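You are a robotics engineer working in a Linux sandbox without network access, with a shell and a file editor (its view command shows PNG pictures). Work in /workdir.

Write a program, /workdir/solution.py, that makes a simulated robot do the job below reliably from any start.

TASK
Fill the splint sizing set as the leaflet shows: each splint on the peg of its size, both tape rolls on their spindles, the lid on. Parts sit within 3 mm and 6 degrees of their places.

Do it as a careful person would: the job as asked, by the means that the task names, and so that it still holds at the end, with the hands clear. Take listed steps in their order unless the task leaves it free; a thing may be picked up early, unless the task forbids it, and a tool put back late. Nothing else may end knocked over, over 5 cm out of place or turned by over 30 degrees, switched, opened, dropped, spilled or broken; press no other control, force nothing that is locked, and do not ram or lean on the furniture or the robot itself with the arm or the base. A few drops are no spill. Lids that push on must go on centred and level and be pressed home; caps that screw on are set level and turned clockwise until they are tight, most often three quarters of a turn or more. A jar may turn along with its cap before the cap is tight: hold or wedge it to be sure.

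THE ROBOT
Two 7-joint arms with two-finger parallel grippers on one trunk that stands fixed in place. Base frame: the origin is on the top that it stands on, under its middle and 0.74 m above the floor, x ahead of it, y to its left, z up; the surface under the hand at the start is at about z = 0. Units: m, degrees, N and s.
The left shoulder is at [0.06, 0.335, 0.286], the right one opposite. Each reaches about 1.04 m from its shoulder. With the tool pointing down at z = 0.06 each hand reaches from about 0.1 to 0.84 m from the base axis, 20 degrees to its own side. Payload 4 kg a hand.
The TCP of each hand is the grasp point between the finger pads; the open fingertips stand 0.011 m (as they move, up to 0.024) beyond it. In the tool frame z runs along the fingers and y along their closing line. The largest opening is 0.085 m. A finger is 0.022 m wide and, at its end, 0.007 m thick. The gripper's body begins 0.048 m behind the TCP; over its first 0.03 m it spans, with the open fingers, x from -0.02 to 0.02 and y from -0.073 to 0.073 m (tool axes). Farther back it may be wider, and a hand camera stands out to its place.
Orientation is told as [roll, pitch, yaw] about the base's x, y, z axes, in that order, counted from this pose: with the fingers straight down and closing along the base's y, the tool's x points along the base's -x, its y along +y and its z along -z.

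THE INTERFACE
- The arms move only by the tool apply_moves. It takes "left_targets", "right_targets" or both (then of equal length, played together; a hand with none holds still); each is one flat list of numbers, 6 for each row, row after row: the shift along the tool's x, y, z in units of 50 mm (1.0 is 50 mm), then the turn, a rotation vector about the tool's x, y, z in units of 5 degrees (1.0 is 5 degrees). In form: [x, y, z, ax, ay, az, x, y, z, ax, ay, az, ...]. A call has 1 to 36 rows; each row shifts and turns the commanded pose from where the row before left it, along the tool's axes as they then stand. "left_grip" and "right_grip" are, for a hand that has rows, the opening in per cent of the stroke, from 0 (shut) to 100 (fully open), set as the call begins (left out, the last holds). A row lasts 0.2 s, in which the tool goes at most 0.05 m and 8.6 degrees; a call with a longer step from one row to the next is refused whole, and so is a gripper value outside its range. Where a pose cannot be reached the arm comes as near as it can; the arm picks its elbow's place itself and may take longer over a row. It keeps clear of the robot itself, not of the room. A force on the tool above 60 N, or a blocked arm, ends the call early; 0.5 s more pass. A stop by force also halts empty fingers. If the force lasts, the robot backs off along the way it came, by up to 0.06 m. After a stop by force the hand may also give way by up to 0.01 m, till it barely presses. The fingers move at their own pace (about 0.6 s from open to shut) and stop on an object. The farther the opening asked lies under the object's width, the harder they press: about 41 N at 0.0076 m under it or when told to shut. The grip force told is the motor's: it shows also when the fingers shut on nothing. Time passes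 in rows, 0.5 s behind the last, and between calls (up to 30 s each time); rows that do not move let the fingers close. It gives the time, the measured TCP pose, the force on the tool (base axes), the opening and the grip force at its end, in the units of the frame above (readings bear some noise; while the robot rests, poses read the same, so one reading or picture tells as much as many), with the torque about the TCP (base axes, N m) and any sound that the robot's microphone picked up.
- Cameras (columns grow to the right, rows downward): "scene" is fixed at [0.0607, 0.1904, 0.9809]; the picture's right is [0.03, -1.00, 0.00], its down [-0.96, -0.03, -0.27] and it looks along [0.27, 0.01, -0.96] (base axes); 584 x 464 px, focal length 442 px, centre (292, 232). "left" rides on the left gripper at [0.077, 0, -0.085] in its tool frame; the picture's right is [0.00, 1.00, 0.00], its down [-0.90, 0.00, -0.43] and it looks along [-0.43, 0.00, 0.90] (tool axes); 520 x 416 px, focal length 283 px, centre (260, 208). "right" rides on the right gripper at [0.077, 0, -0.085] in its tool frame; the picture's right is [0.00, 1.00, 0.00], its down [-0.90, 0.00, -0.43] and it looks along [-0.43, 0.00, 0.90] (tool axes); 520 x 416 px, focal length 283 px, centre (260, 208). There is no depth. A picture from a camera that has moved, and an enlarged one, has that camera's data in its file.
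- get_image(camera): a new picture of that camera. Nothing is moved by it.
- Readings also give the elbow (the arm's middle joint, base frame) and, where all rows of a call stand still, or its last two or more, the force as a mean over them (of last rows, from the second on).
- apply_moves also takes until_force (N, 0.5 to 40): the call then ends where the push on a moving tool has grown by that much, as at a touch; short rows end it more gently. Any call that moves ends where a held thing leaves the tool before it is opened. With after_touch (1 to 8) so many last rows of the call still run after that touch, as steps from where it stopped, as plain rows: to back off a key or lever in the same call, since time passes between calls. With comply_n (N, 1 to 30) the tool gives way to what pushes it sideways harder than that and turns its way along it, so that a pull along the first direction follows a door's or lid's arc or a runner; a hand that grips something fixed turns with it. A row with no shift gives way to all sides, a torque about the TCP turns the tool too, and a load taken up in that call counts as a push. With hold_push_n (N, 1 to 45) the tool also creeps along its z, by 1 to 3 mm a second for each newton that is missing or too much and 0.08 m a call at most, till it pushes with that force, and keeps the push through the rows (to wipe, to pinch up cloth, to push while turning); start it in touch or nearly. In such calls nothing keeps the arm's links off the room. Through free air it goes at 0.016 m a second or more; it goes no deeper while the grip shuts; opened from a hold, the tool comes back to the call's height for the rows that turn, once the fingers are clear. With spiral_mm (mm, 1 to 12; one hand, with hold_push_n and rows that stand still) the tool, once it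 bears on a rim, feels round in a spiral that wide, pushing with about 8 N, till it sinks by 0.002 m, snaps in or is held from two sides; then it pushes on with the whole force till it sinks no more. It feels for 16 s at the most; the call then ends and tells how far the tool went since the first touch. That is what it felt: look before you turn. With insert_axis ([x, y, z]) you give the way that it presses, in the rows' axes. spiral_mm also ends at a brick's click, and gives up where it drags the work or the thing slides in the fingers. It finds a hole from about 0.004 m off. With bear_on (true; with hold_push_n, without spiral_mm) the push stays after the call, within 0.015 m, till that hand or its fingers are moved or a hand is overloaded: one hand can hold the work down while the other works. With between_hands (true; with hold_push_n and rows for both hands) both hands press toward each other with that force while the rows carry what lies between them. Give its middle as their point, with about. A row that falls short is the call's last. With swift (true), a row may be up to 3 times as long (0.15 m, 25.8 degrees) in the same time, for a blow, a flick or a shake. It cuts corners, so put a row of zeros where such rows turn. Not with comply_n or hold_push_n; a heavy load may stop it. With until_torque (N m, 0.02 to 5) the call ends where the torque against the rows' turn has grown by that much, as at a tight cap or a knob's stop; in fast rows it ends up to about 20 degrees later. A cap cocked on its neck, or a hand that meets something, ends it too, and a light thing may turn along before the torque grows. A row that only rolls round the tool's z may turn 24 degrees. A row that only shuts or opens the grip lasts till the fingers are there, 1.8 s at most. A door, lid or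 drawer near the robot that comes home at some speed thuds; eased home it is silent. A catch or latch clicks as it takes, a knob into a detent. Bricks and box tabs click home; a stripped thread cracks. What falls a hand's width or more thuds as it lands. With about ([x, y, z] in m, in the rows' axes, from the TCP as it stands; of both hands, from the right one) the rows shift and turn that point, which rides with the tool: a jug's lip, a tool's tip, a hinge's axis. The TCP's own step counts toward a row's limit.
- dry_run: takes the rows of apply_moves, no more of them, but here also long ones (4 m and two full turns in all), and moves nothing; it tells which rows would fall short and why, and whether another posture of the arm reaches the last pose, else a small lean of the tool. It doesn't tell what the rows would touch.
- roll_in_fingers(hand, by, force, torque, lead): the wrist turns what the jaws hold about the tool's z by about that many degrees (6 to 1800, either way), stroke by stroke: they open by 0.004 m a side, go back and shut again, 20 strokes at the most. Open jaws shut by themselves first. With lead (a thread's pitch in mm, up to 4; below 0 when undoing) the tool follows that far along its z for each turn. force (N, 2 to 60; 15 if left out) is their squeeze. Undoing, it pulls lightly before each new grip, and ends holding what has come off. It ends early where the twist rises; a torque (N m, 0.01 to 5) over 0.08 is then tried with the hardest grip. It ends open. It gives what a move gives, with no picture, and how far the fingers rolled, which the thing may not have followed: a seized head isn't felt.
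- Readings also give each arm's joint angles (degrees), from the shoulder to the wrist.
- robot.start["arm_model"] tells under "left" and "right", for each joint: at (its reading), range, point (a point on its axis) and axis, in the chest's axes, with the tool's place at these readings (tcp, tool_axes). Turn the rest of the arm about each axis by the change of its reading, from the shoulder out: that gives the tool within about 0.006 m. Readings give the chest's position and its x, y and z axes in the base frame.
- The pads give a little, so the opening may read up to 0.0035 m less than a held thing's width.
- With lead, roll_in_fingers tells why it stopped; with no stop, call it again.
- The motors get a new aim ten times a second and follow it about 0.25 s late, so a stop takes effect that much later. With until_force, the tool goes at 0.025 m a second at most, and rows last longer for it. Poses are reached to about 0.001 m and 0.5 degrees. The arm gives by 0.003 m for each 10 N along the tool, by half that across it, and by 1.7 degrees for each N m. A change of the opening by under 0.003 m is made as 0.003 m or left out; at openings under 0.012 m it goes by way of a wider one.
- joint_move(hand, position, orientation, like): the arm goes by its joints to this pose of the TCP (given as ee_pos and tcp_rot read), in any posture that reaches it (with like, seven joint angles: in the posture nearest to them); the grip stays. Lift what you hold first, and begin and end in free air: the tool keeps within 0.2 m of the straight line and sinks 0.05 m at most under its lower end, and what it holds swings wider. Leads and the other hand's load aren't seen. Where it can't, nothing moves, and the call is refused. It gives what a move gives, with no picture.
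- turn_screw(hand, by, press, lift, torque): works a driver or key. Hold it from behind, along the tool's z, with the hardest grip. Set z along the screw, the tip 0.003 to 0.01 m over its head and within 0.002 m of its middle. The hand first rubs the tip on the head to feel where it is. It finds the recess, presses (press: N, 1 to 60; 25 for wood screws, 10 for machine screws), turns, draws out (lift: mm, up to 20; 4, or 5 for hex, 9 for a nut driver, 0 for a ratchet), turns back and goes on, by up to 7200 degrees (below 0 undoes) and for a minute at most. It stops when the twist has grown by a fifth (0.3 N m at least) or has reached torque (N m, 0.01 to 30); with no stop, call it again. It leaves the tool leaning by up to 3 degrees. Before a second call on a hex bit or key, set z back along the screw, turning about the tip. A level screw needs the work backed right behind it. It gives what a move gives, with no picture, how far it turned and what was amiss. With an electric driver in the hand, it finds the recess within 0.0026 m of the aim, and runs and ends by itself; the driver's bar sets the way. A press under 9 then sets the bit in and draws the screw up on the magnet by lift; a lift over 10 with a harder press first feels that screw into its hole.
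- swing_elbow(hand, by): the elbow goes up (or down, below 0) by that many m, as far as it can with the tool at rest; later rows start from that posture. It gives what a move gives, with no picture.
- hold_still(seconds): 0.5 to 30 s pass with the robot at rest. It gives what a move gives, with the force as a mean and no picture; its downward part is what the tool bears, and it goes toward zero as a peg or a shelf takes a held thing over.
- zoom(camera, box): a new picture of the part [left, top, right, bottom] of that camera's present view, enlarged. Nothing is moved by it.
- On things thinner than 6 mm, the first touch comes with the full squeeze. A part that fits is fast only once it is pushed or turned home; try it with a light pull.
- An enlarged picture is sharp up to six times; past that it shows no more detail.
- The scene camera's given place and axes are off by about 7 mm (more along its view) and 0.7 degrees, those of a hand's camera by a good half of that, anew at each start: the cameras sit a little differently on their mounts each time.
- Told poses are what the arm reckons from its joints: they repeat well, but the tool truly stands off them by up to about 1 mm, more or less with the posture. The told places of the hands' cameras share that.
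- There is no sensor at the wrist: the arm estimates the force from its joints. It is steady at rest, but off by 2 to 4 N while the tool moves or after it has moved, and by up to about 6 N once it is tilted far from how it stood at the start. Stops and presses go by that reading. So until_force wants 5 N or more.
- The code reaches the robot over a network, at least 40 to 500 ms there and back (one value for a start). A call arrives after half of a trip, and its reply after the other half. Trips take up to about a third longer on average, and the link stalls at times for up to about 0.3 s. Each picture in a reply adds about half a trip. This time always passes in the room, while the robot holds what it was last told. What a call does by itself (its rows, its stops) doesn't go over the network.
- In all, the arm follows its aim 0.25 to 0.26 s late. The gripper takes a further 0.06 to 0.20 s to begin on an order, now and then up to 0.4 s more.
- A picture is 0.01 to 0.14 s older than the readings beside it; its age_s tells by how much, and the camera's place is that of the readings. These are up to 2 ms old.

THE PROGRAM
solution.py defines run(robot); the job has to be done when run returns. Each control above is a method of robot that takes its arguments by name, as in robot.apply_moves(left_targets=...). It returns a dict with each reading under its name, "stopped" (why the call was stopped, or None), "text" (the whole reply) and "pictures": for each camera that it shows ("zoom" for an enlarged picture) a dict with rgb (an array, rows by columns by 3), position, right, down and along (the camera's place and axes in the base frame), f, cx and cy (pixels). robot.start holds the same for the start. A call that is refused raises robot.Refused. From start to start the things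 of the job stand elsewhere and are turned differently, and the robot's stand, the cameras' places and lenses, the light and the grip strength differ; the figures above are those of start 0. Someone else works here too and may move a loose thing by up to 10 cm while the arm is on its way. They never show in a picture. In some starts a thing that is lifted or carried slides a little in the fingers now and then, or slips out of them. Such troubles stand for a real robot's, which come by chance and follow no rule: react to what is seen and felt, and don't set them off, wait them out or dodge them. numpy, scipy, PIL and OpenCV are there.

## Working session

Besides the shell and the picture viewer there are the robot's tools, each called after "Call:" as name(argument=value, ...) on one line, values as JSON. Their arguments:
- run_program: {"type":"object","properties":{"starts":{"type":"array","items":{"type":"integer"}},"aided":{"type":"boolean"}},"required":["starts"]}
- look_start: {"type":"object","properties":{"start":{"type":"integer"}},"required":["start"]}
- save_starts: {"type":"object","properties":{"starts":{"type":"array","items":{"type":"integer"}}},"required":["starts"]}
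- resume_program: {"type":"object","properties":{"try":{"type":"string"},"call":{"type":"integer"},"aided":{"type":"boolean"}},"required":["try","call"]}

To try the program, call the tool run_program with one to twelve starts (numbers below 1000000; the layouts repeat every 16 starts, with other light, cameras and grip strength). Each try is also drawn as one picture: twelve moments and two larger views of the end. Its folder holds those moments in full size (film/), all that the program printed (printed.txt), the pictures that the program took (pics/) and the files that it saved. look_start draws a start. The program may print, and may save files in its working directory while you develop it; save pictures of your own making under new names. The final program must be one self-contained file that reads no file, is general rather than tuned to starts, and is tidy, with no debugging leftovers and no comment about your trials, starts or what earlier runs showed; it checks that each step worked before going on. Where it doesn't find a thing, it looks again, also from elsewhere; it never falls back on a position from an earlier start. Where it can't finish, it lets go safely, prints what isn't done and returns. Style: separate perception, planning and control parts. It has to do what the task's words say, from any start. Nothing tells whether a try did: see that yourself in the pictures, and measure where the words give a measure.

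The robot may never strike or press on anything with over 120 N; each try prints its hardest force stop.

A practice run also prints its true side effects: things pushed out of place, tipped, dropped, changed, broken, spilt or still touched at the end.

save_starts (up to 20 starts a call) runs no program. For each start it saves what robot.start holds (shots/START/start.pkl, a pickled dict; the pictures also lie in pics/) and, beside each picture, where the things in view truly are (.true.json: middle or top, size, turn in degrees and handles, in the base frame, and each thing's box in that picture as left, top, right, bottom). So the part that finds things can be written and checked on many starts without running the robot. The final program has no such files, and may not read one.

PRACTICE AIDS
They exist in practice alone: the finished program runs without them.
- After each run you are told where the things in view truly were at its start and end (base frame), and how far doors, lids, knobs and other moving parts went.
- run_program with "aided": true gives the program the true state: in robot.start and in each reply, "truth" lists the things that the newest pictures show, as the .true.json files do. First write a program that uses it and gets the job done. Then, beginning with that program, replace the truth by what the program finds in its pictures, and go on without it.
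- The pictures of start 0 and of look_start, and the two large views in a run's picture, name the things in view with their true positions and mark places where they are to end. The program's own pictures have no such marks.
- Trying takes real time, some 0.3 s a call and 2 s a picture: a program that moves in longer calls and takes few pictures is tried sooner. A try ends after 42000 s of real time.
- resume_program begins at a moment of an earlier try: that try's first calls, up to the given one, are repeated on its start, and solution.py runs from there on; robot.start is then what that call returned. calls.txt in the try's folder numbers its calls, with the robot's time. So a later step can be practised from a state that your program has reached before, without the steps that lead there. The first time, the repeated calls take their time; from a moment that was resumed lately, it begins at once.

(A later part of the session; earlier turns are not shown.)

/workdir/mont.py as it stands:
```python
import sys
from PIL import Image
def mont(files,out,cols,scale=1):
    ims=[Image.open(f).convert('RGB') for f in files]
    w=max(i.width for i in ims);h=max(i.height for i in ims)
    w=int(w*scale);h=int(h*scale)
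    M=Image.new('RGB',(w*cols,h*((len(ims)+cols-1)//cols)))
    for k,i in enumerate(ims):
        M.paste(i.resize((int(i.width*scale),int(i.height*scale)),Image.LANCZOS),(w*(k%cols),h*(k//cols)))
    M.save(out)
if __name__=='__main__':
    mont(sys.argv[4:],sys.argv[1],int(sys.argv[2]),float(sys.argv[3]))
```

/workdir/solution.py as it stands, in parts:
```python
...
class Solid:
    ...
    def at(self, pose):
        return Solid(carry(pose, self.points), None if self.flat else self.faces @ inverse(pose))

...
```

Call:
run_program(starts=[200,201,202,203,204,205,206,207,208,209,210,211])

```text
start 200: the program ran to its end; ended at 541 s after 485 calls; force stops 0; side effects: none; picture: runs/033_start200/film.png
truly, at the start (base frame, m): sizing stand middle [0.367, 0.232, 0.025], turned -137.0 degrees; white mallet splint middle [0.57, 0.272, 0.02], turned -145.0 degrees; yellow mallet splint middle [0.115, 0.04, 0.021], turned -5.0 degrees; orange mallet splint middle [0.254, 0.016, 0.022], turned -175.0 degrees; red mallet splint middle [0.424, 0.519, 0.023], turned -139.0 degrees; purple mallet splint middle [0.285, 0.056, 0.024], turned 12.0 degrees; blue mallet splint middle [0.155, 0.093, 0.025], turned 5.0 degrees; green mallet splint middle [0.61, 0.304, 0.026], turned 168.0 degrees; black mallet splint middle [0.352, 0.378, 0.027], turned -1.0 degrees; strapping tape roll middle [0.553, 0.355, 0.013], turned 168.0 degrees; strapping tape roll middle [0.201, -0.092, 0.013], turned 50.0 degrees; sizing set lid middle [0.463, 0.117, 0.047], turned -135.0 degrees; sizing set leaflet middle [0.609, -0.027, 0.133], turned -133.0 degrees
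truly, at the end (base frame, m): sizing stand middle [0.367, 0.232, 0.025], turned -137.0 degrees; white mallet splint middle [0.423, 0.321, 0.042], turned -137.0 degrees; yellow mallet splint middle [0.388, 0.291, 0.043], turned -137.0 degrees; orange mallet splint middle [0.355, 0.259, 0.044], turned -137.0 degrees; red mallet splint middle [0.321, 0.228, 0.045], turned -138.0 degrees; purple mallet splint middle [0.461, 0.279, 0.046], turned -138.0 degrees; blue mallet splint middle [0.428, 0.248, 0.047], turned -138.0 degrees; green mallet splint middle [0.395, 0.216, 0.048], turned -137.0 degrees; black mallet splint middle [0.36, 0.186, 0.049], turned -138.0 degrees; strapping tape roll middle [0.318, 0.147, 0.035], turned 102.0 degrees; strapping tape roll middle [0.278, 0.19, 0.035], turned 92.0 degrees; sizing set lid middle [0.367, 0.232, 0.061], turned -137.0 degrees; sizing set leaflet middle [0.609, -0.027, 0.133], turned -133.0 degrees; set sleeves carton middle [0.237, -0.414, 0.06], turned -133.0 degrees
The set is filled and closed.

start 201: the program ran to its end; ended at 647 s after 569 calls; force stops 0; side effects: none; picture: runs/033_start201/film.png
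truly, at the start (base frame, m): sizing stand middle [0.279, 0.314, 0.025], turned -57.0 degrees; white mallet splint middle [0.488, 0.359, 0.02], turned -21.0 degrees; yellow mallet splint middle [0.315, -0.036, 0.021], turned 120.0 degrees; orange mallet splint middle [0.084, 0.041, 0.022], turned 73.0 degrees; red mallet splint middle [0.424, 0.391, 0.023], turned 128.0 degrees; purple mallet splint middle [0.14, 0.208, 0.024], turned 13.0 degrees; blue mallet splint middle [0.123, -0.005, 0.025], turned -155.0 degrees; green mallet splint middle [0.613, 0.241, 0.026], turned -87.0 degrees; black mallet splint middle [0.55, 0.543, 0.027], turned 60.0 degrees; strapping tape roll middle [0.546, 0.288, 0.013], turned 81.0 degrees; strapping tape roll middle [0.217, 0.156, 0.013], turned -18.0 degrees; sizing set lid middle [0.413, 0.114, 0.047], turned -138.0 degrees; sizing set leaflet middle [0.599, -0.023, 0.133], turned -135.0 degrees
truly, at the end (base frame, m): sizing stand middle [0.279, 0.314, 0.025], turned -57.0 degrees; white mallet splint middle [0.2, 0.384, 0.042], turned -57.0 degrees; yellow mallet splint middle [0.225, 0.346, 0.043], turned -57.0 degrees; orange mallet splint middle [0.25, 0.307, 0.044], turned -58.0 degrees; red mallet splint middle [0.275, 0.269, 0.045], turned -58.0 degrees; purple mallet splint middle [0.249, 0.416, 0.046], turned -57.0 degrees; blue mallet splint middle [0.274, 0.378, 0.047], turned -57.0 degrees; green mallet splint middle [0.299, 0.339, 0.048], turned -56.0 degrees; black mallet splint middle [0.324, 0.301, 0.049], turned -54.0 degrees; strapping tape roll middle [0.306, 0.221, 0.035], turned 103.0 degrees; strapping tape roll middle [0.354, 0.252, 0.035], turned -63.0 degrees; sizing set lid middle [0.279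, 0.315, 0.061], turned -57.0 degrees
The set is filled and closed.

start 202: the program ran to its end; ended at 565 s after 439 calls; force stops 0; side effects: none; picture: runs/033_start202/film.png
truly, at the start (base frame, m): sizing stand middle [0.336, 0.299, 0.025], turned 158.0 degrees; white mallet splint middle [0.62, 0.475, 0.02], turned -175.0 degrees; yellow mallet splint middle [0.088, 0.103, 0.021], turned -139.0 degrees; orange mallet splint middle [0.244, 0.098, 0.022], turned 43.0 degrees; red mallet splint middle [0.558, 0.293, 0.023], turned 30.0 degrees; purple mallet splint middle [0.178, 0.026, 0.024], turned 160.0 degrees; blue mallet splint middle [0.18, -0.043, 0.025], turned 9.0 degrees; green mallet splint middle [0.591, 0.249, 0.026], turned 128.0 degrees; black mallet splint middle [0.412, 0.457, 0.027], turned -46.0 degrees; strapping tape roll middle [0.497, 0.419, 0.013], turned 97.0 degrees; strapping tape roll middle [0.256, -0.025, 0.013], turned -161.0 degrees; sizing set lid middle [0.466, 0.112, 0.047], turned -134.0 degrees; sizing set leaflet middle [0.546, -0.083, 0.133], turned -133.0 degrees
truly, at the end (base frame, m): sizing stand middle [0.336, 0.299, 0.025], turned 158.0 degrees; white mallet splint middle [0.442, 0.288, 0.042], turned 158.0 degrees; yellow mallet splint middle [0.399, 0.305, 0.043], turned 158.0 degrees; orange mallet splint middle [0.356, 0.322, 0.044], turned 158.0 degrees; red mallet splint middle [0.313, 0.338, 0.045], turned 159.0 degrees; purple mallet splint middle [0.42, 0.234, 0.046], turned 159.0 degrees; blue mallet splint middle [0.377, 0.25, 0.047], turned 159.0 degrees; green mallet splint middle [0.334, 0.268, 0.048], turned 159.0 degrees; black mallet splint middle [0.292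, 0.284, 0.049], turned 159.0 degrees; strapping tape roll middle [0.239, 0.307, 0.035], turned 33.0 degrees; strapping tape roll middle [0.261, 0.36, 0.035], turned -57.0 degrees; sizing set lid middle [0.337, 0.3, 0.061], turned 158.0 degrees; set sleeves carton middle [0.237, -0.414, 0.06], turned -133.0 degrees; sizing set leaflet middle [0.546, -0.083, 0.133], turned -133.0 degrees
purple splint (size 5): the fingers have missed the purple splint (size 5)
The set is filled and closed.

start 203: the program ran to its end; ended at 585 s after 474 calls; force stops 0; side effects: none; picture: runs/033_start203/film.png
truly, at the start (base frame, m): sizing stand middle [0.244, 0.199, 0.025], turned 151.0 degrees; white mallet splint middle [0.378, 0.593, 0.02], turned 92.0 degrees; yellow mallet splint middle [0.34, 0.343, 0.021], turned 34.0 degrees; orange mallet splint middle [0.215, 0.047, 0.022], turned 145.0 degrees; red mallet splint middle [0.396, 0.278, 0.023], turned -18.0 degrees; purple mallet splint middle [0.248, -0.032, 0.024], turned -43.0 degrees; blue mallet splint middle [0.151, -0.064, 0.025], turned 13.0 degrees; green mallet splint middle [0.606, 0.345, 0.026], turned 15.0 degrees; black mallet splint middle [0.459, 0.475, 0.027], turned 148.0 degrees; strapping tape roll middle [0.455, 0.348, 0.013], turned 166.0 degrees; strapping tape roll middle [0.319, -0.08, 0.013], turned -114.0 degrees; sizing set lid middle [0.486, 0.113, 0.047], turned -133.0 degrees; sizing set leaflet middle [0.592, -0.038, 0.133], turned -135.0 degrees
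truly, at the end (base frame, m): sizing stand middle [0.244, 0.2, 0.025], turned 151.0 degrees; white mallet splint middle [0.347, 0.176, 0.042], turned 152.0 degrees; yellow mallet splint middle [0.308, 0.197, 0.043], turned 152.0 degrees; orange mallet splint middle [0.266, 0.22, 0.044], turned 151.0 degrees; red mallet splint middle [0.227, 0.241, 0.045], turned 151.0 degrees; purple mallet splint middle [0.32, 0.124, 0.046], turned 152.0 degrees; blue mallet splint middle [0.28, 0.146, 0.047], turned 152.0 degrees; green mallet splint middle [0.239, 0.169, 0.048], turned 151.0 degrees; black mallet splint middle [0.199, 0.191, 0.049], turned 151.0 degrees; strapping tape roll middle [0.15, 0.219, 0.035], turned 41.0 degrees; strapping tape roll middle [0.177, 0.27, 0.035], turned -125.0 degrees; sizing set lid middle [0.245, 0.2, 0.061], turned -29.0 degrees; sizing set leaflet middle [0.592, -0.038, 0.133], turned -135.0 degrees
The set is filled and closed.

start 204: the program ran to its end; ended at 555 s after 485 calls; force stops 0; side effects: none; picture: runs/033_start204/film.png
truly, at the start (base frame, m): sizing stand middle [0.35, 0.188, 0.025], turned 64.0 degrees; white mallet splint middle [0.572, 0.069, 0.02], turned 161.0 degrees; orange mallet splint middle [0.19, 0.032, 0.022], turned 13.0 degrees; red mallet splint middle [0.583, -0.106, 0.023], turned -112.0 degrees; purple mallet splint middle [0.041, -0.082, 0.024], turned -98.0 degrees; blue mallet splint middle [0.222, -0.013, 0.025], turned -169.0 degrees; green mallet splint middle [0.505, 0.057, 0.026], turned 168.0 degrees; black mallet splint middle [0.701, 0.112, 0.027], turned 94.0 degrees; strapping tape roll middle [0.633, 0.145, 0.013], turned -91.0 degrees; strapping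 tape roll middle [0.127, 0.002, 0.013], turned 17.0 degrees; sizing set lid middle [0.35, -0.11, 0.047], turned 180.0 degrees; sizing set leaflet middle [0.356, -0.294, 0.133], turned 178.0 degrees
truly, at the end (base frame, m): sizing stand middle [0.35, 0.188, 0.025], turned 64.0 degrees; white mallet splint middle [0.331, 0.084, 0.042], turned 65.0 degrees; yellow mallet splint middle [0.352, 0.126, 0.043], turned 64.0 degrees; orange mallet splint middle [0.371, 0.167, 0.044], turned 64.0 degrees; red mallet splint middle [0.391, 0.208, 0.045], turned 64.0 degrees; purple mallet splint middle [0.279, 0.109, 0.046], turned 65.0 degrees; blue mallet splint middle [0.299, 0.151, 0.047], turned 64.0 degrees; green mallet splint middle [0.319, 0.192, 0.048], turned 65.0 degrees; black mallet splint middle [0.339, 0.234, 0.049], turned 65.0 degrees; strapping tape roll middle [0.416, 0.259, 0.035], turned -98.0 degrees; strapping tape roll middle [0.364, 0.285, 0.035], turned -51.0 degrees; sizing set lid middle [0.351, 0.188, 0.061], turned -115.0 degrees; sizing set leaflet middle [0.356, -0.294, 0.133], turned 178.0 degrees
The set is filled and closed.

start 205: the program ran to its end; ended at 724 s after 513 calls; force stops 0; side effects: none; picture: runs/033_start205/film.png
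truly, at the start (base frame, m): sizing stand middle [0.335, 0.204, 0.025], turned -134.0 degrees; white mallet splint middle [0.52, 0.27, 0.02], turned 151.0 degrees; yellow mallet splint middle [0.119, 0.212, 0.021], turned -117.0 degrees; orange mallet splint middle [0.176, 0.285, 0.022], turned 43.0 degrees; red mallet splint middle [0.416, 0.395, 0.023], turned 95.0 degrees; purple mallet splint middle [0.2, 0.066, 0.024], turned -68.0 degrees; blue mallet splint middle [0.271, 0.349, 0.025], turned 67.0 degrees; green mallet splint middle [0.596, 0.242, 0.026], turned -146.0 degrees; black mallet splint middle [0.531, 0.536, 0.027], turned 3.0 degrees; strapping tape roll middle [0.629, 0.332, 0.013], turned -31.0 degrees; strapping tape roll middle [0.156, -0.008, 0.013], turned 118.0 degrees; sizing set lid middle [0.459, 0.11, 0.047], turned -135.0 degrees; sizing set leaflet middle [0.595, -0.031, 0.133], turned -134.0 degrees
truly, at the end (base frame, m): sizing stand middle [0.335, 0.204, 0.025], turned -134.0 degrees; white mallet splint middle [0.386, 0.296, 0.042], turned -135.0 degrees; yellow mallet splint middle [0.354, 0.264, 0.043], turned -134.0 degrees; orange mallet splint middle [0.322, 0.231, 0.044], turned -135.0 degrees; red mallet splint middle [0.29, 0.198, 0.045], turned -135.0 degrees; purple mallet splint middle [0.428, 0.256, 0.046], turned -134.0 degrees; blue mallet splint middle [0.395, 0.223, 0.047], turned -135.0 degrees; green mallet splint middle [0.363, 0.191, 0.048], turned -135.0 degrees; black mallet splint middle [0.331, 0.157, 0.049], turned -134.0 degrees; strapping tape roll middle [0.249, 0.157, 0.035], turned -58.0 degrees; strapping tape roll middle [0.29, 0.117, 0.035], turned -179.0 degrees; sizing set lid middle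 [0.335, 0.205, 0.061], turned -135.0 degrees; sizing set leaflet middle [0.595, -0.031, 0.133], turned -134.0 degrees; set sleeves carton middle [0.237, -0.414, 0.06], turned -133.0 degrees
The set is filled and closed.

start 206: the program ran to its end; ended at 516 s after 474 calls; force stops 0; side effects: none; picture: runs/033_start206/film.png
truly, at the start (base frame, m): sizing stand middle [0.366, 0.222, 0.025], turned -132.0 degrees; white mallet splint middle [0.299, 0.297, 0.02], turned 39.0 degrees; yellow mallet splint middle [0.206, 0.091, 0.021], turned -144.0 degrees; orange mallet splint middle [0.308, -0.054, 0.022], turned -127.0 degrees; red mallet splint middle [0.578, 0.391, 0.023], turned 142.0 degrees; purple mallet splint middle [0.146, 0.204, 0.024], turned -64.0 degrees; blue mallet splint middle [0.217, -0.04, 0.025], turned 107.0 degrees; green mallet splint middle [0.686, 0.243, 0.026], turned -172.0 degrees; black mallet splint middle [0.591, 0.301, 0.027], turned -24.0 degrees; strapping tape roll middle [0.227, 0.352, 0.013], turned -33.0 degrees; strapping tape roll middle [0.237, -0.103, 0.013], turned -143.0 degrees; sizing set lid middle [0.482, 0.115, 0.047], turned -134.0 degrees; sizing set leaflet middle [0.593, -0.027, 0.133], turned -135.0 degrees
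truly, at the end (base frame, m): sizing stand middle [0.366, 0.222, 0.025], turned -132.0 degrees; white mallet splint middle [0.414, 0.316, 0.042], turned -133.0 degrees; yellow mallet splint middle [0.383, 0.282, 0.043], turned -133.0 degrees; orange mallet splint middle [0.352, 0.248, 0.044], turned -133.0 degrees; red mallet splint middle [0.321, 0.214, 0.045], turned -132.0 degrees; purple mallet splint middle [0.457, 0.277, 0.046], turned -133.0 degrees; blue mallet splint middle [0.426, 0.243, 0.047], turned -131.0 degrees; green mallet splint middle [0.396, 0.209, 0.048], turned -134.0 degrees; black mallet splint middle [0.365, 0.175, 0.049], turned -132.0 degrees; strapping tape roll middle [0.325, 0.133, 0.035], turned -21.0 degrees; strapping tape roll middle [0.283, 0.172, 0.035], turned -119.0 degrees; sizing set lid middle [0.366, 0.221, 0.061], turned -132.0 degrees; sizing set leaflet middle [0.593, -0.027, 0.133], turned -135.0 degrees
The set is filled and closed.

start 207: the program ran to its end; ended at 587 s after 507 calls; force stops 0; side effects: none; picture: runs/033_start207/film.png
truly, at the start (base frame, m): sizing stand middle [0.332, 0.253, 0.025], turned -135.0 degrees; white mallet splint middle [0.34, 0.418, 0.02], turned 34.0 degrees; yellow mallet splint middle [0.101, 0.158, 0.021], turned 108.0 degrees; orange mallet splint middle [0.139, 0.106, 0.022], turned -144.0 degrees; red mallet splint middle [0.532, 0.318, 0.023], turned -147.0 degrees; purple mallet splint middle [0.221, 0.408, 0.024], turned 134.0 degrees; blue mallet splint middle [0.112, 0.052, 0.025], turned -82.0 degrees; green mallet splint middle [0.502, 0.27, 0.026], turned -47.0 degrees; black mallet splint middle [0.328, 0.49, 0.027], turned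 77.0 degrees; strapping tape roll middle [0.585, 0.284, 0.013], turned -81.0 degrees; strapping tape roll middle [0.125, 0.254, 0.013], turned -123.0 degrees; sizing set lid middle [0.406, 0.115, 0.047], turned -137.0 degrees; sizing set leaflet middle [0.587, 0.036, 0.133], turned -136.0 degrees
truly, at the end (base frame, m): sizing stand middle [0.332, 0.253, 0.025], turned -135.0 degrees; white mallet splint middle [0.384, 0.345, 0.042], turned -136.0 degrees; yellow mallet splint middle [0.352, 0.313, 0.043], turned -134.0 degrees; orange mallet splint middle [0.319, 0.281, 0.044], turned -135.0 degrees; red mallet splint middle [0.287, 0.248, 0.045], turned -135.0 degrees; purple mallet splint middle [0.426, 0.304, 0.046], turned -135.0 degrees; blue mallet splint middle [0.393, 0.272, 0.047], turned -135.0 degrees; green mallet splint middle [0.36, 0.24, 0.048], turned -135.0 degrees; black mallet splint middle [0.328, 0.206, 0.049], turned -135.0 degrees; strapping tape roll middle [0.287, 0.167, 0.035], turned -84.0 degrees; strapping tape roll middle [0.246, 0.208, 0.035], turned -150.0 degrees; sizing set lid middle [0.332, 0.254, 0.061], turned -135.0 degrees; sizing set leaflet middle [0.587, 0.036, 0.133], turned -136.0 degrees
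The set is filled and closed.

start 208: the program ran to its end; ended at 535 s after 468 calls; force stops 0; side effects: none; picture: runs/033_start208/film.png
truly, at the start (base frame, m): sizing stand middle [0.371, 0.224, 0.025], turned -139.0 degrees; white mallet splint middle [0.537, 0.343, 0.02], turned 27.0 degrees; yellow mallet splint middle [0.176, 0.17, 0.021], turned -171.0 degrees; orange mallet splint middle [0.296, -0.019, 0.022], turned -175.0 degrees; red mallet splint middle [0.552, 0.254, 0.023], turned 103.0 degrees; purple mallet splint middle [0.212, 0.108, 0.024], turned 89.0 degrees; blue mallet splint middle [0.134, 0.212, 0.025], turned -102.0 degrees; green mallet splint middle [0.496, 0.448, 0.026], turned -7.0 degrees; black mallet splint middle [0.273, 0.336, 0.027], turned -164.0 degrees; strapping tape roll middle [0.573, 0.48, 0.013], turned 120.0 degrees; strapping tape roll middle [0.166, 0.053, 0.013], turned 64.0 degrees; sizing set lid middle [0.46, 0.09, 0.047], turned -134.0 degrees; sizing set leaflet middle [0.593, -0.038, 0.133], turned -137.0 degrees
truly, at the end (base frame, m): sizing stand middle [0.371, 0.224, 0.025], turned -139.0 degrees; white mallet splint middle [0.429, 0.312, 0.042], turned -139.0 degrees; yellow mallet splint middle [0.395, 0.282, 0.043], turned -139.0 degrees; orange mallet splint middle [0.36, 0.251, 0.044], turned -138.0 degrees; red mallet splint middle [0.325, 0.221, 0.045], turned -140.0 degrees; purple mallet splint middle [0.467, 0.269, 0.046], turned -139.0 degrees; blue mallet splint middle [0.433, 0.238, 0.047], turned -137.0 degrees; green mallet splint middle [0.398, 0.208, 0.048], turned -139.0 degrees; black mallet splint middle [0.364, 0.178, 0.049], turned -138.0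 degrees; strapping tape roll middle [0.32, 0.141, 0.035], turned 77.0 degrees; strapping tape roll middle [0.281, 0.184, 0.035], turned 92.0 degrees; sizing set lid middle [0.371, 0.224, 0.061], turned -139.0 degrees; sizing set leaflet middle [0.593, -0.038, 0.133], turned -137.0 degrees; set sleeves carton middle [0.237, -0.414, 0.06], turned -133.0 degrees
The set is filled and closed.

start 209: the program ran to its end; ended at 655 s after 600 calls; force stops 0; side effects: none; picture: runs/033_start209/film.png
truly, at the start (base frame, m): sizing stand middle [0.352, 0.202, 0.025], turned -136.0 degrees; white mallet splint middle [0.534, 0.37, 0.02], turned 12.0 degrees; yellow mallet splint middle [0.171, -0.081, 0.021], turned -123.0 degrees; orange mallet splint middle [0.131, 0.188, 0.022], turned -45.0 degrees; red mallet splint middle [0.394, 0.426, 0.023], turned 146.0 degrees; purple mallet splint middle [0.278, -0.03, 0.024], turned -79.0 degrees; blue mallet splint middle [0.219, 0.01, 0.025], turned -142.0 degrees; green mallet splint middle [0.48, 0.515, 0.026], turned 30.0 degrees; black mallet splint middle [0.313, 0.363, 0.027], turned 67.0 degrees; strapping tape roll middle [0.458, 0.35, 0.013], turned 155.0 degrees; strapping tape roll middle [0.256, 0.322, 0.013], turned 74.0 degrees; sizing set lid middle [0.467, 0.099, 0.047], turned -135.0 degrees; sizing set leaflet middle [0.585, -0.048, 0.133], turned -135.0 degrees
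truly, at the end (base frame, m): sizing stand middle [0.352, 0.202, 0.025], turned -136.0 degrees; white mallet splint middle [0.405, 0.294, 0.042], turned -136.0 degrees; yellow mallet splint middle [0.372, 0.261, 0.043], turned -136.0 degrees; orange mallet splint middle [0.34, 0.23, 0.044], turned -135.0 degrees; red mallet splint middle [0.307, 0.197, 0.045], turned -136.0 degrees; purple mallet splint middle [0.447, 0.252, 0.046], turned -135.0 degrees; blue mallet splint middle [0.413, 0.22, 0.047], turned -135.0 degrees; green mallet splint middle [0.381, 0.188, 0.048], turned -137.0 degrees; black mallet splint middle [0.347, 0.155, 0.049], turned -135.0 degrees; strapping tape roll middle [0.307, 0.116, 0.035], turned 86.0 degrees; strapping tape roll middle [0.265, 0.158, 0.035], turned 35.0 degrees; sizing set lid middle [0.353, 0.203, 0.061], turned -136.0 degrees; sizing set leaflet middle [0.585, -0.048, 0.133], turned -135.0 degrees
yellow splint (size 2): the right arm was stopped (stopped in row 5 (right hand): the held thing left the tool; the commanded pose is now the measured one)
tape roll 1: the fingers have missed the tape roll 1
The set is filled and closed.

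start 210: the program ran to its end; ended at 843 s after 517 calls; force stops 0; side effects: none; picture: runs/033_start210/film.png
truly, at the start (base frame, m): sizing stand middle [0.325, 0.267, 0.025], turned 0.0 degrees; white mallet splint middle [0.545, 0.361, 0.02], turned 2.0 degrees; yellow mallet splint middle [0.077, 0.044, 0.021], turned 175.0 degrees; orange mallet splint middle [0.132, -0.026, 0.022], turned 51.0 degrees; red mallet splint middle [0.544, 0.302, 0.023], turned -53.0 degrees; purple mallet splint middle [0.188, 0.145, 0.024], turned 52.0 degrees; blue mallet splint middle [0.227, 0.045, 0.025], turned -130.0 degrees; green mallet splint middle [0.616, 0.252, 0.026], turned -163.0 degrees; black mallet splint middle [0.472, 0.474, 0.027], turned 26.0 degrees; strapping tape roll middle [0.639, 0.317, 0.013], turned 63.0 degrees; strapping tape roll middle [0.143, 0.065, 0.013], turned -13.0 degrees; sizing set lid middle [0.467, 0.099, 0.047], turned -135.0 degrees; sizing set leaflet middle [0.579, -0.042, 0.133], turned -135.0 degrees
truly, at the end (base frame, m): sizing stand middle [0.325, 0.267, 0.025], turned 0.0 degrees; white mallet splint middle [0.223, 0.238, 0.042], turned 0.0 degrees; yellow mallet splint middle [0.269, 0.239, 0.043], turned -2.0 degrees; orange mallet splint middle [0.315, 0.239, 0.044], turned 0.0 degrees; red mallet splint middle [0.361, 0.239, 0.045], turned 0.0 degrees; purple mallet splint middle [0.223, 0.296, 0.046], turned 0.0 degrees; blue mallet splint middle [0.268, 0.296, 0.047], turned 1.0 degrees; green mallet splint middle [0.315, 0.297, 0.048], turned 0.0 degrees; black mallet splint middle [0.36, 0.297, 0.049], turned 0.0 degrees; strapping tape roll middle [0.418, 0.238, 0.035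], turned 39.0 degrees; strapping tape roll middle [0.417, 0.296, 0.035], turned 29.0 degrees; sizing set lid middle [0.324, 0.267, 0.061], turned 0.0 degrees; set sleeves carton middle [0.237, -0.414, 0.06], turned -133.0 degrees; sizing set leaflet middle [0.579, -0.042, 0.133], turned -135.0 degrees
The set is filled and closed.

start 211: the program ran to its end; ended at 655 s after 524 calls; force stops 0; side effects: none; picture: runs/033_start211/film.png
truly, at the start (base frame, m): sizing stand middle [0.214, -0.056, 0.025], turned -43.0 degrees; white mallet splint middle [0.05, 0.196, 0.02], turned 129.0 degrees; yellow mallet splint middle [0.328, -0.311, 0.021], turned 66.0 degrees; orange mallet splint middle [0.47, -0.062, 0.022], turned 30.0 degrees; red mallet splint middle [0.291, -0.225, 0.023], turned -70.0 degrees; purple mallet splint middle [0.373, -0.174, 0.024], turned 132.0 degrees; blue mallet splint middle [0.256, -0.269, 0.025], turned 119.0 degrees; green mallet splint middle [-0.012, 0.138, 0.026], turned 96.0 degrees; black mallet splint middle [0.039, -0.113, 0.027], turned -101.0 degrees; strapping tape roll middle [0.047, 0.101, 0.013], turned -106.0 degrees; strapping tape roll middle [0.176, -0.253, 0.013], turned -127.0 degrees; sizing set lid middle [0.332, 0.042, 0.047], turned -46.0 degrees; sizing set leaflet middle [0.5, 0.13, 0.133], turned -46.0 degrees
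truly, at the end (base frame, m): sizing stand middle [0.214, -0.056, 0.025], turned -43.0 degrees; white mallet splint middle [0.12, -0.007, 0.042], turned -44.0 degrees; yellow mallet splint middle [0.154, -0.039, 0.043], turned -43.0 degrees; orange mallet splint middle [0.188, -0.07, 0.044], turned -43.0 degrees; red mallet splint middle [0.222, -0.101, 0.045], turned -42.0 degrees; purple mallet splint middle [0.159, 0.035, 0.046], turned -42.0 degrees; blue mallet splint middle [0.193, 0.004, 0.047], turned -43.0 degrees; green mallet splint middle [0.227, -0.027, 0.048], turned -43.0 degrees; black mallet splint middle [0.26, -0.059, 0.049], turned -42.0 degrees; strapping tape roll middle [0.262, -0.14, 0.035], turned -130.0 degrees; strapping tape roll middle [0.302, -0.098, 0.035], turned -97.0 degrees; sizing set lid middle [0.214, -0.056, 0.061], turned -42.0 degrees; sizing set leaflet middle [0.5, 0.13, 0.133], turned -46.0 degrees
The set is filled and closed.
```

```bash
cd /workdir; md5sum solution.py runs/033_start200/solution.py; cat > endchk.py <<'E'
import numpy as np, sys
PEGS=[(-102+46*(i%4),-28 if i<4 else 30) for i in range(8)]; SP=[(93,29),(93,-29)]
wrap=lambda a,p=360:(a+p/2)%p-p/2
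for line in open(sys.argv[1]):
    name,rest=line.split(':'); g=[np.array(x.split(),float) for x in rest.split(';')]
    st,spl,rolls,lid=g[0],g[1:9],g[9:11],g[11]
    a=np.radians(st[2]); R=np.array([[np.cos(a),-np.sin(a)],[np.sin(a),np.cos(a)]]); at=lambda p:st[:2]+R@p
    off=[np.linalg.norm(s[:2]-at(p)) for s,p in zip(spl,PEGS)]+[min(np.linalg.norm(r[:2]-at(p)) for r in rolls) for p in SP]+[np.linalg.norm(lid[:2]-st[:2])]
    dz=[abs(s[2]-42-i) for i,s in enumerate(spl)]+[abs(r[2]-35) for r in rolls]+[abs(lid[2]-61)]
    turn=[abs(wrap(s[3]-st[2])) for s in spl]+[abs(wrap(lid[3]-st[2],180))]
    print(name,f'offset {max(off):.1f} mm  height {max(dz):.0f} mm  turn {max(turn):.0f} deg')
E
cat > ends033.txt <<'E'
200: 367 232 -137; 423 321 42 -137; 388 291 43 -137; 355 259 44 -137; 321 228 45 -138; 461 279 46 -138; 428 248 47 -138; 395 216 48 -137; 360 186 49 -138; 318 147 35; 278 190 35; 367 232 61 -137
201: 279 314 -57; 200 384 42 -57; 225 346 43 -57; 250 307 44 -58; 275 269 45 -58; 249 416 46 -57; 274 378 47 -57; 299 339 48 -56; 324 301 49 -54; 306 221 35; 354 252 35; 279 315 61 -57
202: 336 299 158; 442 288 42 158; 399 305 43 158; 356 322 44 158; 313 338 45 159; 420 234 46 159; 377 250 47 159; 334 268 48 159; 292 284 49 159; 239 307 35; 261 360 35; 337 300 61 158
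203: 244 200 151; 347 176 42 152; 308 197 43 152; 266 220 44 151; 227 241 45 151; 320 124 46 152; 280 146 47 152; 239 169 48 151; 199 191 49 151; 150 219 35; 177 270 35; 245 200 61 -29
204: 350 188 64; 331 84 42 65; 352 126 43 64; 371 167 44 64; 391 208 45 64; 279 109 46 65; 299 151 47 64; 319 192 48 65; 339 234 49 65; 416 259 35; 364 285 35; 351 188 61 -115
205: 335 204 -134; 386 296 42 -135; 354 264 43 -134; 322 231 44 -135; 290 198 45 -135; 428 256 46 -134; 395 223 47 -135; 363 191 48 -135; 331 157 49 -134; 249 157 35; 290 117 35; 335 205 61 -135
206: 366 222 -132; 414 316 42 -133; 383 282 43 -133; 352 248 44 -133; 321 214 45 -132; 457 277 46 -133; 426 243 47 -131; 396 209 48 -134; 365 175 49 -132; 325 133 35; 283 172 35; 366 221 61 -132
207: 332 253 -135; 384 345 42 -136; 352 313 43 -134; 319 281 44 -135; 287 248 45 -135; 426 304 46 -135; 393 272 47 -135; 360 240 48 -135; 328 206 49 -135; 287 167 35; 246 208 35; 332 254 61 -135
208: 371 224 -139; 429 312 42 -139; 395 282 43 -139; 360 251 44 -138; 325 221 45 -140; 467 269 46 -139; 433 238 47 -137; 398 208 48 -139; 364 178 49 -138; 320 141 35; 281 184 35; 371 224 61 -139
209: 352 202 -136; 405 294 42 -136; 372 261 43 -136; 340 230 44 -135; 307 197 45 -136; 447 252 46 -135; 413 220 47 -135; 381 188 48 -137; 347 155 49 -135; 307 116 35; 265 158 35; 353 203 61 -136
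210: 325 267 0; 223 238 42 0; 269 239 43 -2; 315 239 44 0; 361 239 45 0; 223 296 46 0; 268 296 47 1; 315 297 48 0; 360 297 49 0; 418 238 35; 417 296 35; 324 267 61 0
211: 214 -56 -43; 120 -7 42 -44; 154 -39 43 -43; 188 -70 44 -43; 222 -101 45 -42; 159 35 46 -42; 193 4 47 -43; 227 -27 48 -43; 260 -59 49 -42; 262 -140 35; 302 -98 35; 214 -56 61 -42
E
python3 endchk.py ends033.txt
```

```text
d9db95dde865180dcc49b764c0f264db  solution.py
d9db95dde865180dcc49b764c0f264db  runs/033_start200/solution.py
200 offset 1.2 mm  height 0 mm  turn 1 deg
201 offset 1.0 mm  height 0 mm  turn 3 deg
202 offset 1.6 mm  height 0 mm  turn 1 deg
203 offset 1.7 mm  height 0 mm  turn 1 deg
204 offset 1.5 mm  height 0 mm  turn 1 deg
205 offset 1.3 mm  height 0 mm  turn 1 deg
206 offset 1.1 mm  height 0 mm  turn 2 deg
207 offset 1.2 mm  height 0 mm  turn 1 deg
208 offset 1.2 mm  height 0 mm  turn 2 deg
209 offset 1.8 mm  height 0 mm  turn 1 deg
210 offset 1.4 mm  height 0 mm  turn 2 deg
211 offset 1.0 mm  height 0 mm  turn 1 deg
```

View /workdir/runs/033_start209/film.png

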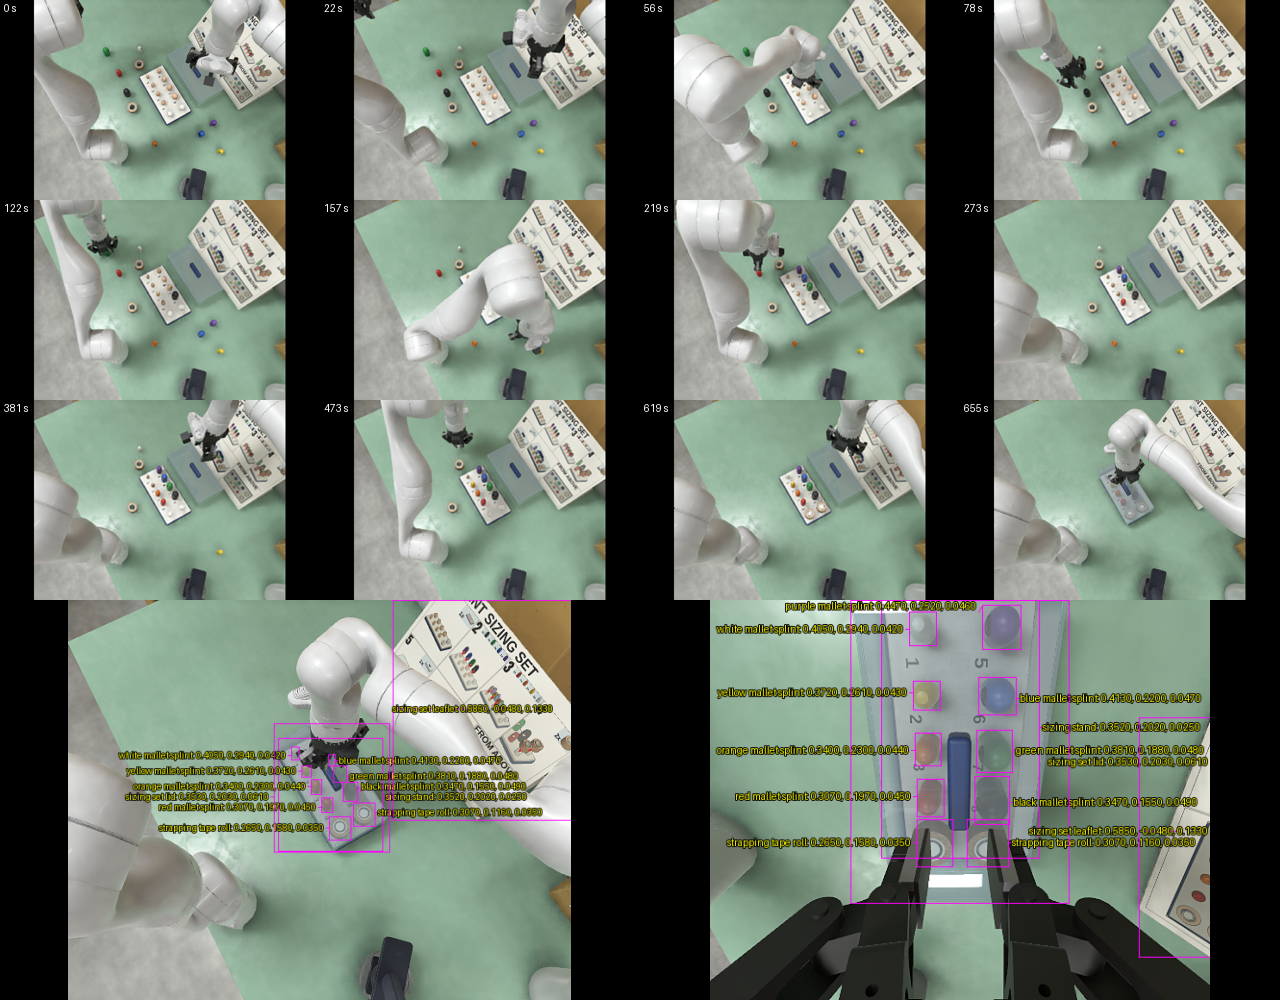

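Call:
run_program(starts=[212,213,214,215])

```text
start 212: the program ran to its end; ended at 669 s after 539 calls; force stops 0; side effects: none; picture: runs/034_start212/film.png
truly, at the start (base frame, m): sizing stand middle [0.355, 0.211, 0.025], turned -135.0 degrees; white mallet splint middle [0.512, 0.311, 0.02], turned 78.0 degrees; yellow mallet splint middle [0.251, 0.091, 0.021], turned 131.0 degrees; orange mallet splint middle [0.156, 0.032, 0.022], turned -22.0 degrees; red mallet splint middle [0.239, 0.41, 0.023], turned -121.0 degrees; purple mallet splint middle [0.21, 0.22, 0.024], turned -51.0 degrees; blue mallet splint middle [0.145, 0.181, 0.025], turned 170.0 degrees; green mallet splint middle [0.651, 0.237, 0.026], turned -98.0 degrees; black mallet splint middle [0.31, 0.388, 0.027], turned 7.0 degrees; strapping tape roll middle [0.463, 0.359, 0.013], turned -55.0 degrees; strapping tape roll middle [0.259, 0.332, 0.013], turned 179.0 degrees; sizing set lid middle [0.467, 0.099, 0.047], turned -135.0 degrees; sizing set leaflet middle [0.588, -0.04, 0.133], turned -133.0 degrees
truly, at the end (base frame, m): sizing stand middle [0.355, 0.211, 0.025], turned -135.0 degrees; white mallet splint middle [0.407, 0.303, 0.042], turned -135.0 degrees; yellow mallet splint middle [0.375, 0.271, 0.043], turned -135.0 degrees; orange mallet splint middle [0.343, 0.237, 0.044], turned -135.0 degrees; red mallet splint middle [0.31, 0.205, 0.045], turned -135.0 degrees; purple mallet splint middle [0.449, 0.262, 0.046], turned -134.0 degrees; blue mallet splint middle [0.417, 0.229, 0.047], turned -134.0 degrees; green mallet splint middle [0.383, 0.197, 0.048], turned -136.0 degrees; black mallet splint middle [0.351, 0.164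, 0.049], turned -135.0 degrees; strapping tape roll middle [0.31, 0.125, 0.035], turned -138.0 degrees; strapping tape roll middle [0.27, 0.166, 0.035], turned 152.0 degrees; sizing set lid middle [0.355, 0.211, 0.061], turned -135.0 degrees; sizing set leaflet middle [0.588, -0.04, 0.133], turned -133.0 degrees
green splint (size 7): the fingers have missed the green splint (size 7)
The set is filled and closed.

start 213: the program ran to its end; ended at 643 s after 537 calls; force stops 0; side effects: none; picture: runs/034_start213/film.png
truly, at the start (base frame, m): sizing stand middle [0.37, 0.218, 0.025], turned -135.0 degrees; white mallet splint middle [0.655, 0.236, 0.02], turned -147.0 degrees; yellow mallet splint middle [0.219, 0.078, 0.021], turned 2.0 degrees; orange mallet splint middle [0.347, 0.007, 0.022], turned -93.0 degrees; red mallet splint middle [0.508, 0.36, 0.023], turned 1.0 degrees; purple mallet splint middle [0.068, 0.056, 0.024], turned -103.0 degrees; blue mallet splint middle [0.308, 0.327, 0.025], turned 27.0 degrees; green mallet splint middle [0.516, 0.451, 0.026], turned 53.0 degrees; black mallet splint middle [0.355, 0.528, 0.027], turned 33.0 degrees; strapping tape roll middle [0.586, 0.287, 0.013], turned 125.0 degrees; strapping tape roll middle [0.221, 0.236, 0.013], turned -56.0 degrees; sizing set lid middle [0.492, 0.125, 0.047], turned -133.0 degrees; sizing set leaflet middle [0.618, -0.011, 0.133], turned -137.0 degrees
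truly, at the end (base frame, m): sizing stand middle [0.37, 0.218, 0.025], turned -135.0 degrees; white mallet splint middle [0.423, 0.31, 0.042], turned -135.0 degrees; yellow mallet splint middle [0.39, 0.278, 0.043], turned -135.0 degrees; orange mallet splint middle [0.357, 0.245, 0.044], turned -135.0 degrees; red mallet splint middle [0.325, 0.212, 0.045], turned -136.0 degrees; purple mallet splint middle [0.463, 0.268, 0.046], turned -135.0 degrees; blue mallet splint middle [0.431, 0.237, 0.047], turned -135.0 degrees; green mallet splint middle [0.398, 0.203, 0.048], turned -135.0 degrees; black mallet splint middle [0.366, 0.172, 0.049], turned -136.0 degrees; strapping tape roll middle [0.284, 0.173, 0.035], turned 50.0 degrees; strapping tape roll middle [0.324, 0.132, 0.035], turned -83.0 degrees; sizing set lid middle [0.37, 0.218, 0.061], turned -136.0 degrees; sizing set leaflet middle [0.618, -0.011, 0.133], turned -137.0 degrees; set sleeves carton middle [0.237, -0.414, 0.06], turned -133.0 degrees
blue splint (size 6): the fingers have missed the blue splint (size 6)
The set is filled and closed.

start 214: the program ran to its end; ended at 600 s after 457 calls; force stops 0; side effects: none; picture: runs/034_start214/film.png
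truly, at the start (base frame, m): sizing stand middle [0.31, 0.19, 0.025], turned -131.0 degrees; white mallet splint middle [0.562, 0.513, 0.02], turned 35.0 degrees; yellow mallet splint middle [0.113, 0.119, 0.021], turned 42.0 degrees; orange mallet splint middle [0.165, 0.255, 0.022], turned 73.0 degrees; red mallet splint middle [0.474, 0.408, 0.023], turned -70.0 degrees; purple mallet splint middle [0.333, -0.105, 0.024], turned -144.0 degrees; blue mallet splint middle [0.195, 0.06, 0.025], turned -149.0 degrees; green mallet splint middle [0.38, 0.47, 0.026], turned 93.0 degrees; black mallet splint middle [0.445, 0.356, 0.027], turned 162.0 degrees; strapping tape roll middle [0.289, 0.377, 0.013], turned 77.0 degrees; strapping tape roll middle [0.25, -0.004, 0.013], turned 5.0 degrees; sizing set lid middle [0.547, 0.181, 0.047], turned -135.0 degrees; sizing set leaflet middle [0.569, -0.065, 0.133], turned -136.0 degrees
truly, at the end (base frame, m): sizing stand middle [0.311, 0.19, 0.025], turned -131.0 degrees; white mallet splint middle [0.356, 0.285, 0.042], turned -132.0 degrees; yellow mallet splint middle [0.326, 0.251, 0.043], turned -131.0 degrees; orange mallet splint middle [0.297, 0.216, 0.044], turned -131.0 degrees; red mallet splint middle [0.266, 0.181, 0.045], turned -130.0 degrees; purple mallet splint middle [0.4, 0.247, 0.046], turned -130.0 degrees; blue mallet splint middle [0.37, 0.212, 0.047], turned -131.0 degrees; green mallet splint middle [0.34, 0.178, 0.048], turned -132.0 degrees; black mallet splint middle [0.309, 0.143, 0.049], turned -131.0 degrees; strapping tape roll middle [0.271, 0.101, 0.035], turned 101.0 degrees; strapping tape roll middle [0.227, 0.14, 0.035], turned -19.0 degrees; sizing set lid middle [0.311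, 0.191, 0.061], turned -132.0 degrees; sizing set leaflet middle [0.569, -0.065, 0.133], turned -136.0 degrees; set sleeves carton middle [0.237, -0.414, 0.06], turned -133.0 degrees
The set is filled and closed.

start 215: the program ran to its end; ended at 549 s after 473 calls; force stops 0; side effects: none; picture: runs/034_start215/film.png
truly, at the start (base frame, m): sizing stand middle [0.325, 0.27, 0.025], turned -137.0 degrees; white mallet splint middle [0.548, 0.357, 0.02], turned 28.0 degrees; yellow mallet splint middle [0.168, 0.339, 0.021], turned -27.0 degrees; orange mallet splint middle [0.039, 0.115, 0.022], turned -159.0 degrees; red mallet splint middle [0.552, 0.561, 0.023], turned -179.0 degrees; purple mallet splint middle [0.093, 0.216, 0.024], turned -75.0 degrees; blue mallet splint middle [0.263, -0.035, 0.025], turned -86.0 degrees; green mallet splint middle [0.511, 0.467, 0.026], turned 20.0 degrees; black mallet splint middle [0.601, 0.375, 0.027], turned -171.0 degrees; strapping tape roll middle [0.189, 0.44, 0.013], turned 63.0 degrees; strapping tape roll middle [0.209, 0.029, 0.013], turned -5.0 degrees; sizing set lid middle [0.434, 0.14, 0.047], turned -139.0 degrees; sizing set leaflet middle [0.546, -0.02, 0.133], turned -137.0 degrees
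truly, at the end (base frame, m): sizing stand middle [0.325, 0.27, 0.025], turned -137.0 degrees; white mallet splint middle [0.38, 0.36, 0.042], turned -137.0 degrees; yellow mallet splint middle [0.347, 0.329, 0.043], turned -136.0 degrees; orange mallet splint middle [0.314, 0.297, 0.044], turned -136.0 degrees; red mallet splint middle [0.281, 0.266, 0.045], turned -138.0 degrees; purple mallet splint middle [0.421, 0.318, 0.046], turned -137.0 degrees; blue mallet splint middle [0.387, 0.286, 0.047], turned -136.0 degrees; green mallet splint middle [0.353, 0.255, 0.048], turned -137.0 degrees; black mallet splint middle [0.32, 0.223, 0.049], turned -137.0 degrees; strapping tape roll middle [0.278, 0.185, 0.035], turned 58.0 degrees; strapping tape roll middle [0.238, 0.227, 0.035], turned -39.0 degrees; sizing set lid middle [0.326, 0.27, 0.061], turned -137.0 degrees; sizing set leaflet middle [0.546, -0.02, 0.133], turned -137.0 degrees
The set is filled and closed.
```

```bash
cd /workdir; cat > ends034.txt <<'E'
212: 355 211 -135; 407 303 42 -135; 375 271 43 -135; 343 237 44 -135; 310 205 45 -135; 449 262 46 -134; 417 229 47 -134; 383 197 48 -136; 351 164 49 -135; 310 125 35; 270 166 35; 355 211 61 -135
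213: 370 218 -135; 423 310 42 -135; 390 278 43 -135; 357 245 44 -135; 325 212 45 -136; 463 268 46 -135; 431 237 47 -135; 398 203 48 -135; 366 172 49 -136; 284 173 35; 324 132 35; 370 218 61 -136
214: 311 190 -131; 356 285 42 -132; 326 251 43 -131; 297 216 44 -131; 266 181 45 -130; 400 247 46 -130; 370 212 47 -131; 340 178 48 -132; 309 143 49 -131; 271 101 35; 227 140 35; 311 191 61 -132
215: 325 270 -137; 380 360 42 -137; 347 329 43 -136; 314 297 44 -136; 281 266 45 -138; 421 318 46 -137; 387 286 47 -136; 353 255 48 -137; 320 223 49 -137; 278 185 35; 238 227 35; 326 270 61 -137
E
python3 endchk.py ends034.txt; python3 - <<'E'
import glob,os
from mont import mont
sel=[]
for R in ['runs/033_start202','runs/033_start209','runs/034_start212','runs/034_start213']:
    calls=[l.split() for l in open(R+'/calls.txt')]
    pc=[int(c[0]) for c in calls if c[3] in('get_image','zoom')]
    pics=dict(zip(pc,sorted(p for p in glob.glob(R+'/pics/*.png') if not os.path.basename(p).startswith('000'))))
    k=[c[3] for c in calls]
    for i in range(len(k)-6):
        if k[i:i+6]==['zoom','dry_run']+['apply_moves']*4:
            n=int(calls[i][0]); wide=[m for m in pc if 'zoom' not in pics[m]]
            row=[max(m for m in wide if m<n)]+[m for m in wide if m>n][:3]
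            print(R,'miss after call',n,row); sel+=[pics[m] for m in row]
    if R.endswith('209'):
        wide=[m for m in pc if 'zoom' not in pics[m] and 372<float(calls[m-1][1])<440]
        print([(m,calls[m-1][1]) for m in wide]); slip=[pics[m] for m in wide][:8]
mont(sel+slip,'m.png',4,0.6)
E
md5sum solution.py; grep -c -E "truth|_log|DEV" solution.py
```

```text
212 offset 1.3 mm  height 0 mm  turn 1 deg
213 offset 1.0 mm  height 0 mm  turn 1 deg
214 offset 1.6 mm  height 0 mm  turn 1 deg
215 offset 1.4 mm  height 0 mm  turn 1 deg
runs/033_start202 miss after call 156 [155, 164, 169, 176]
runs/033_start209 miss after call 482 [481, 490, 495, 502]
[(335, '374.2'), (342, '382.2'), (347, '386.6'), (352, '392.0'), (355, '393.6'), (365, '410.5'), (372, '418.6'), (379, '426.4'), (387, '436.4')]
runs/034_start212 miss after call 101 [100, 109, 114, 121]
runs/034_start213 miss after call 132 [131, 140, 145, 152]
d9db95dde865180dcc49b764c0f264db  solution.py
0
```

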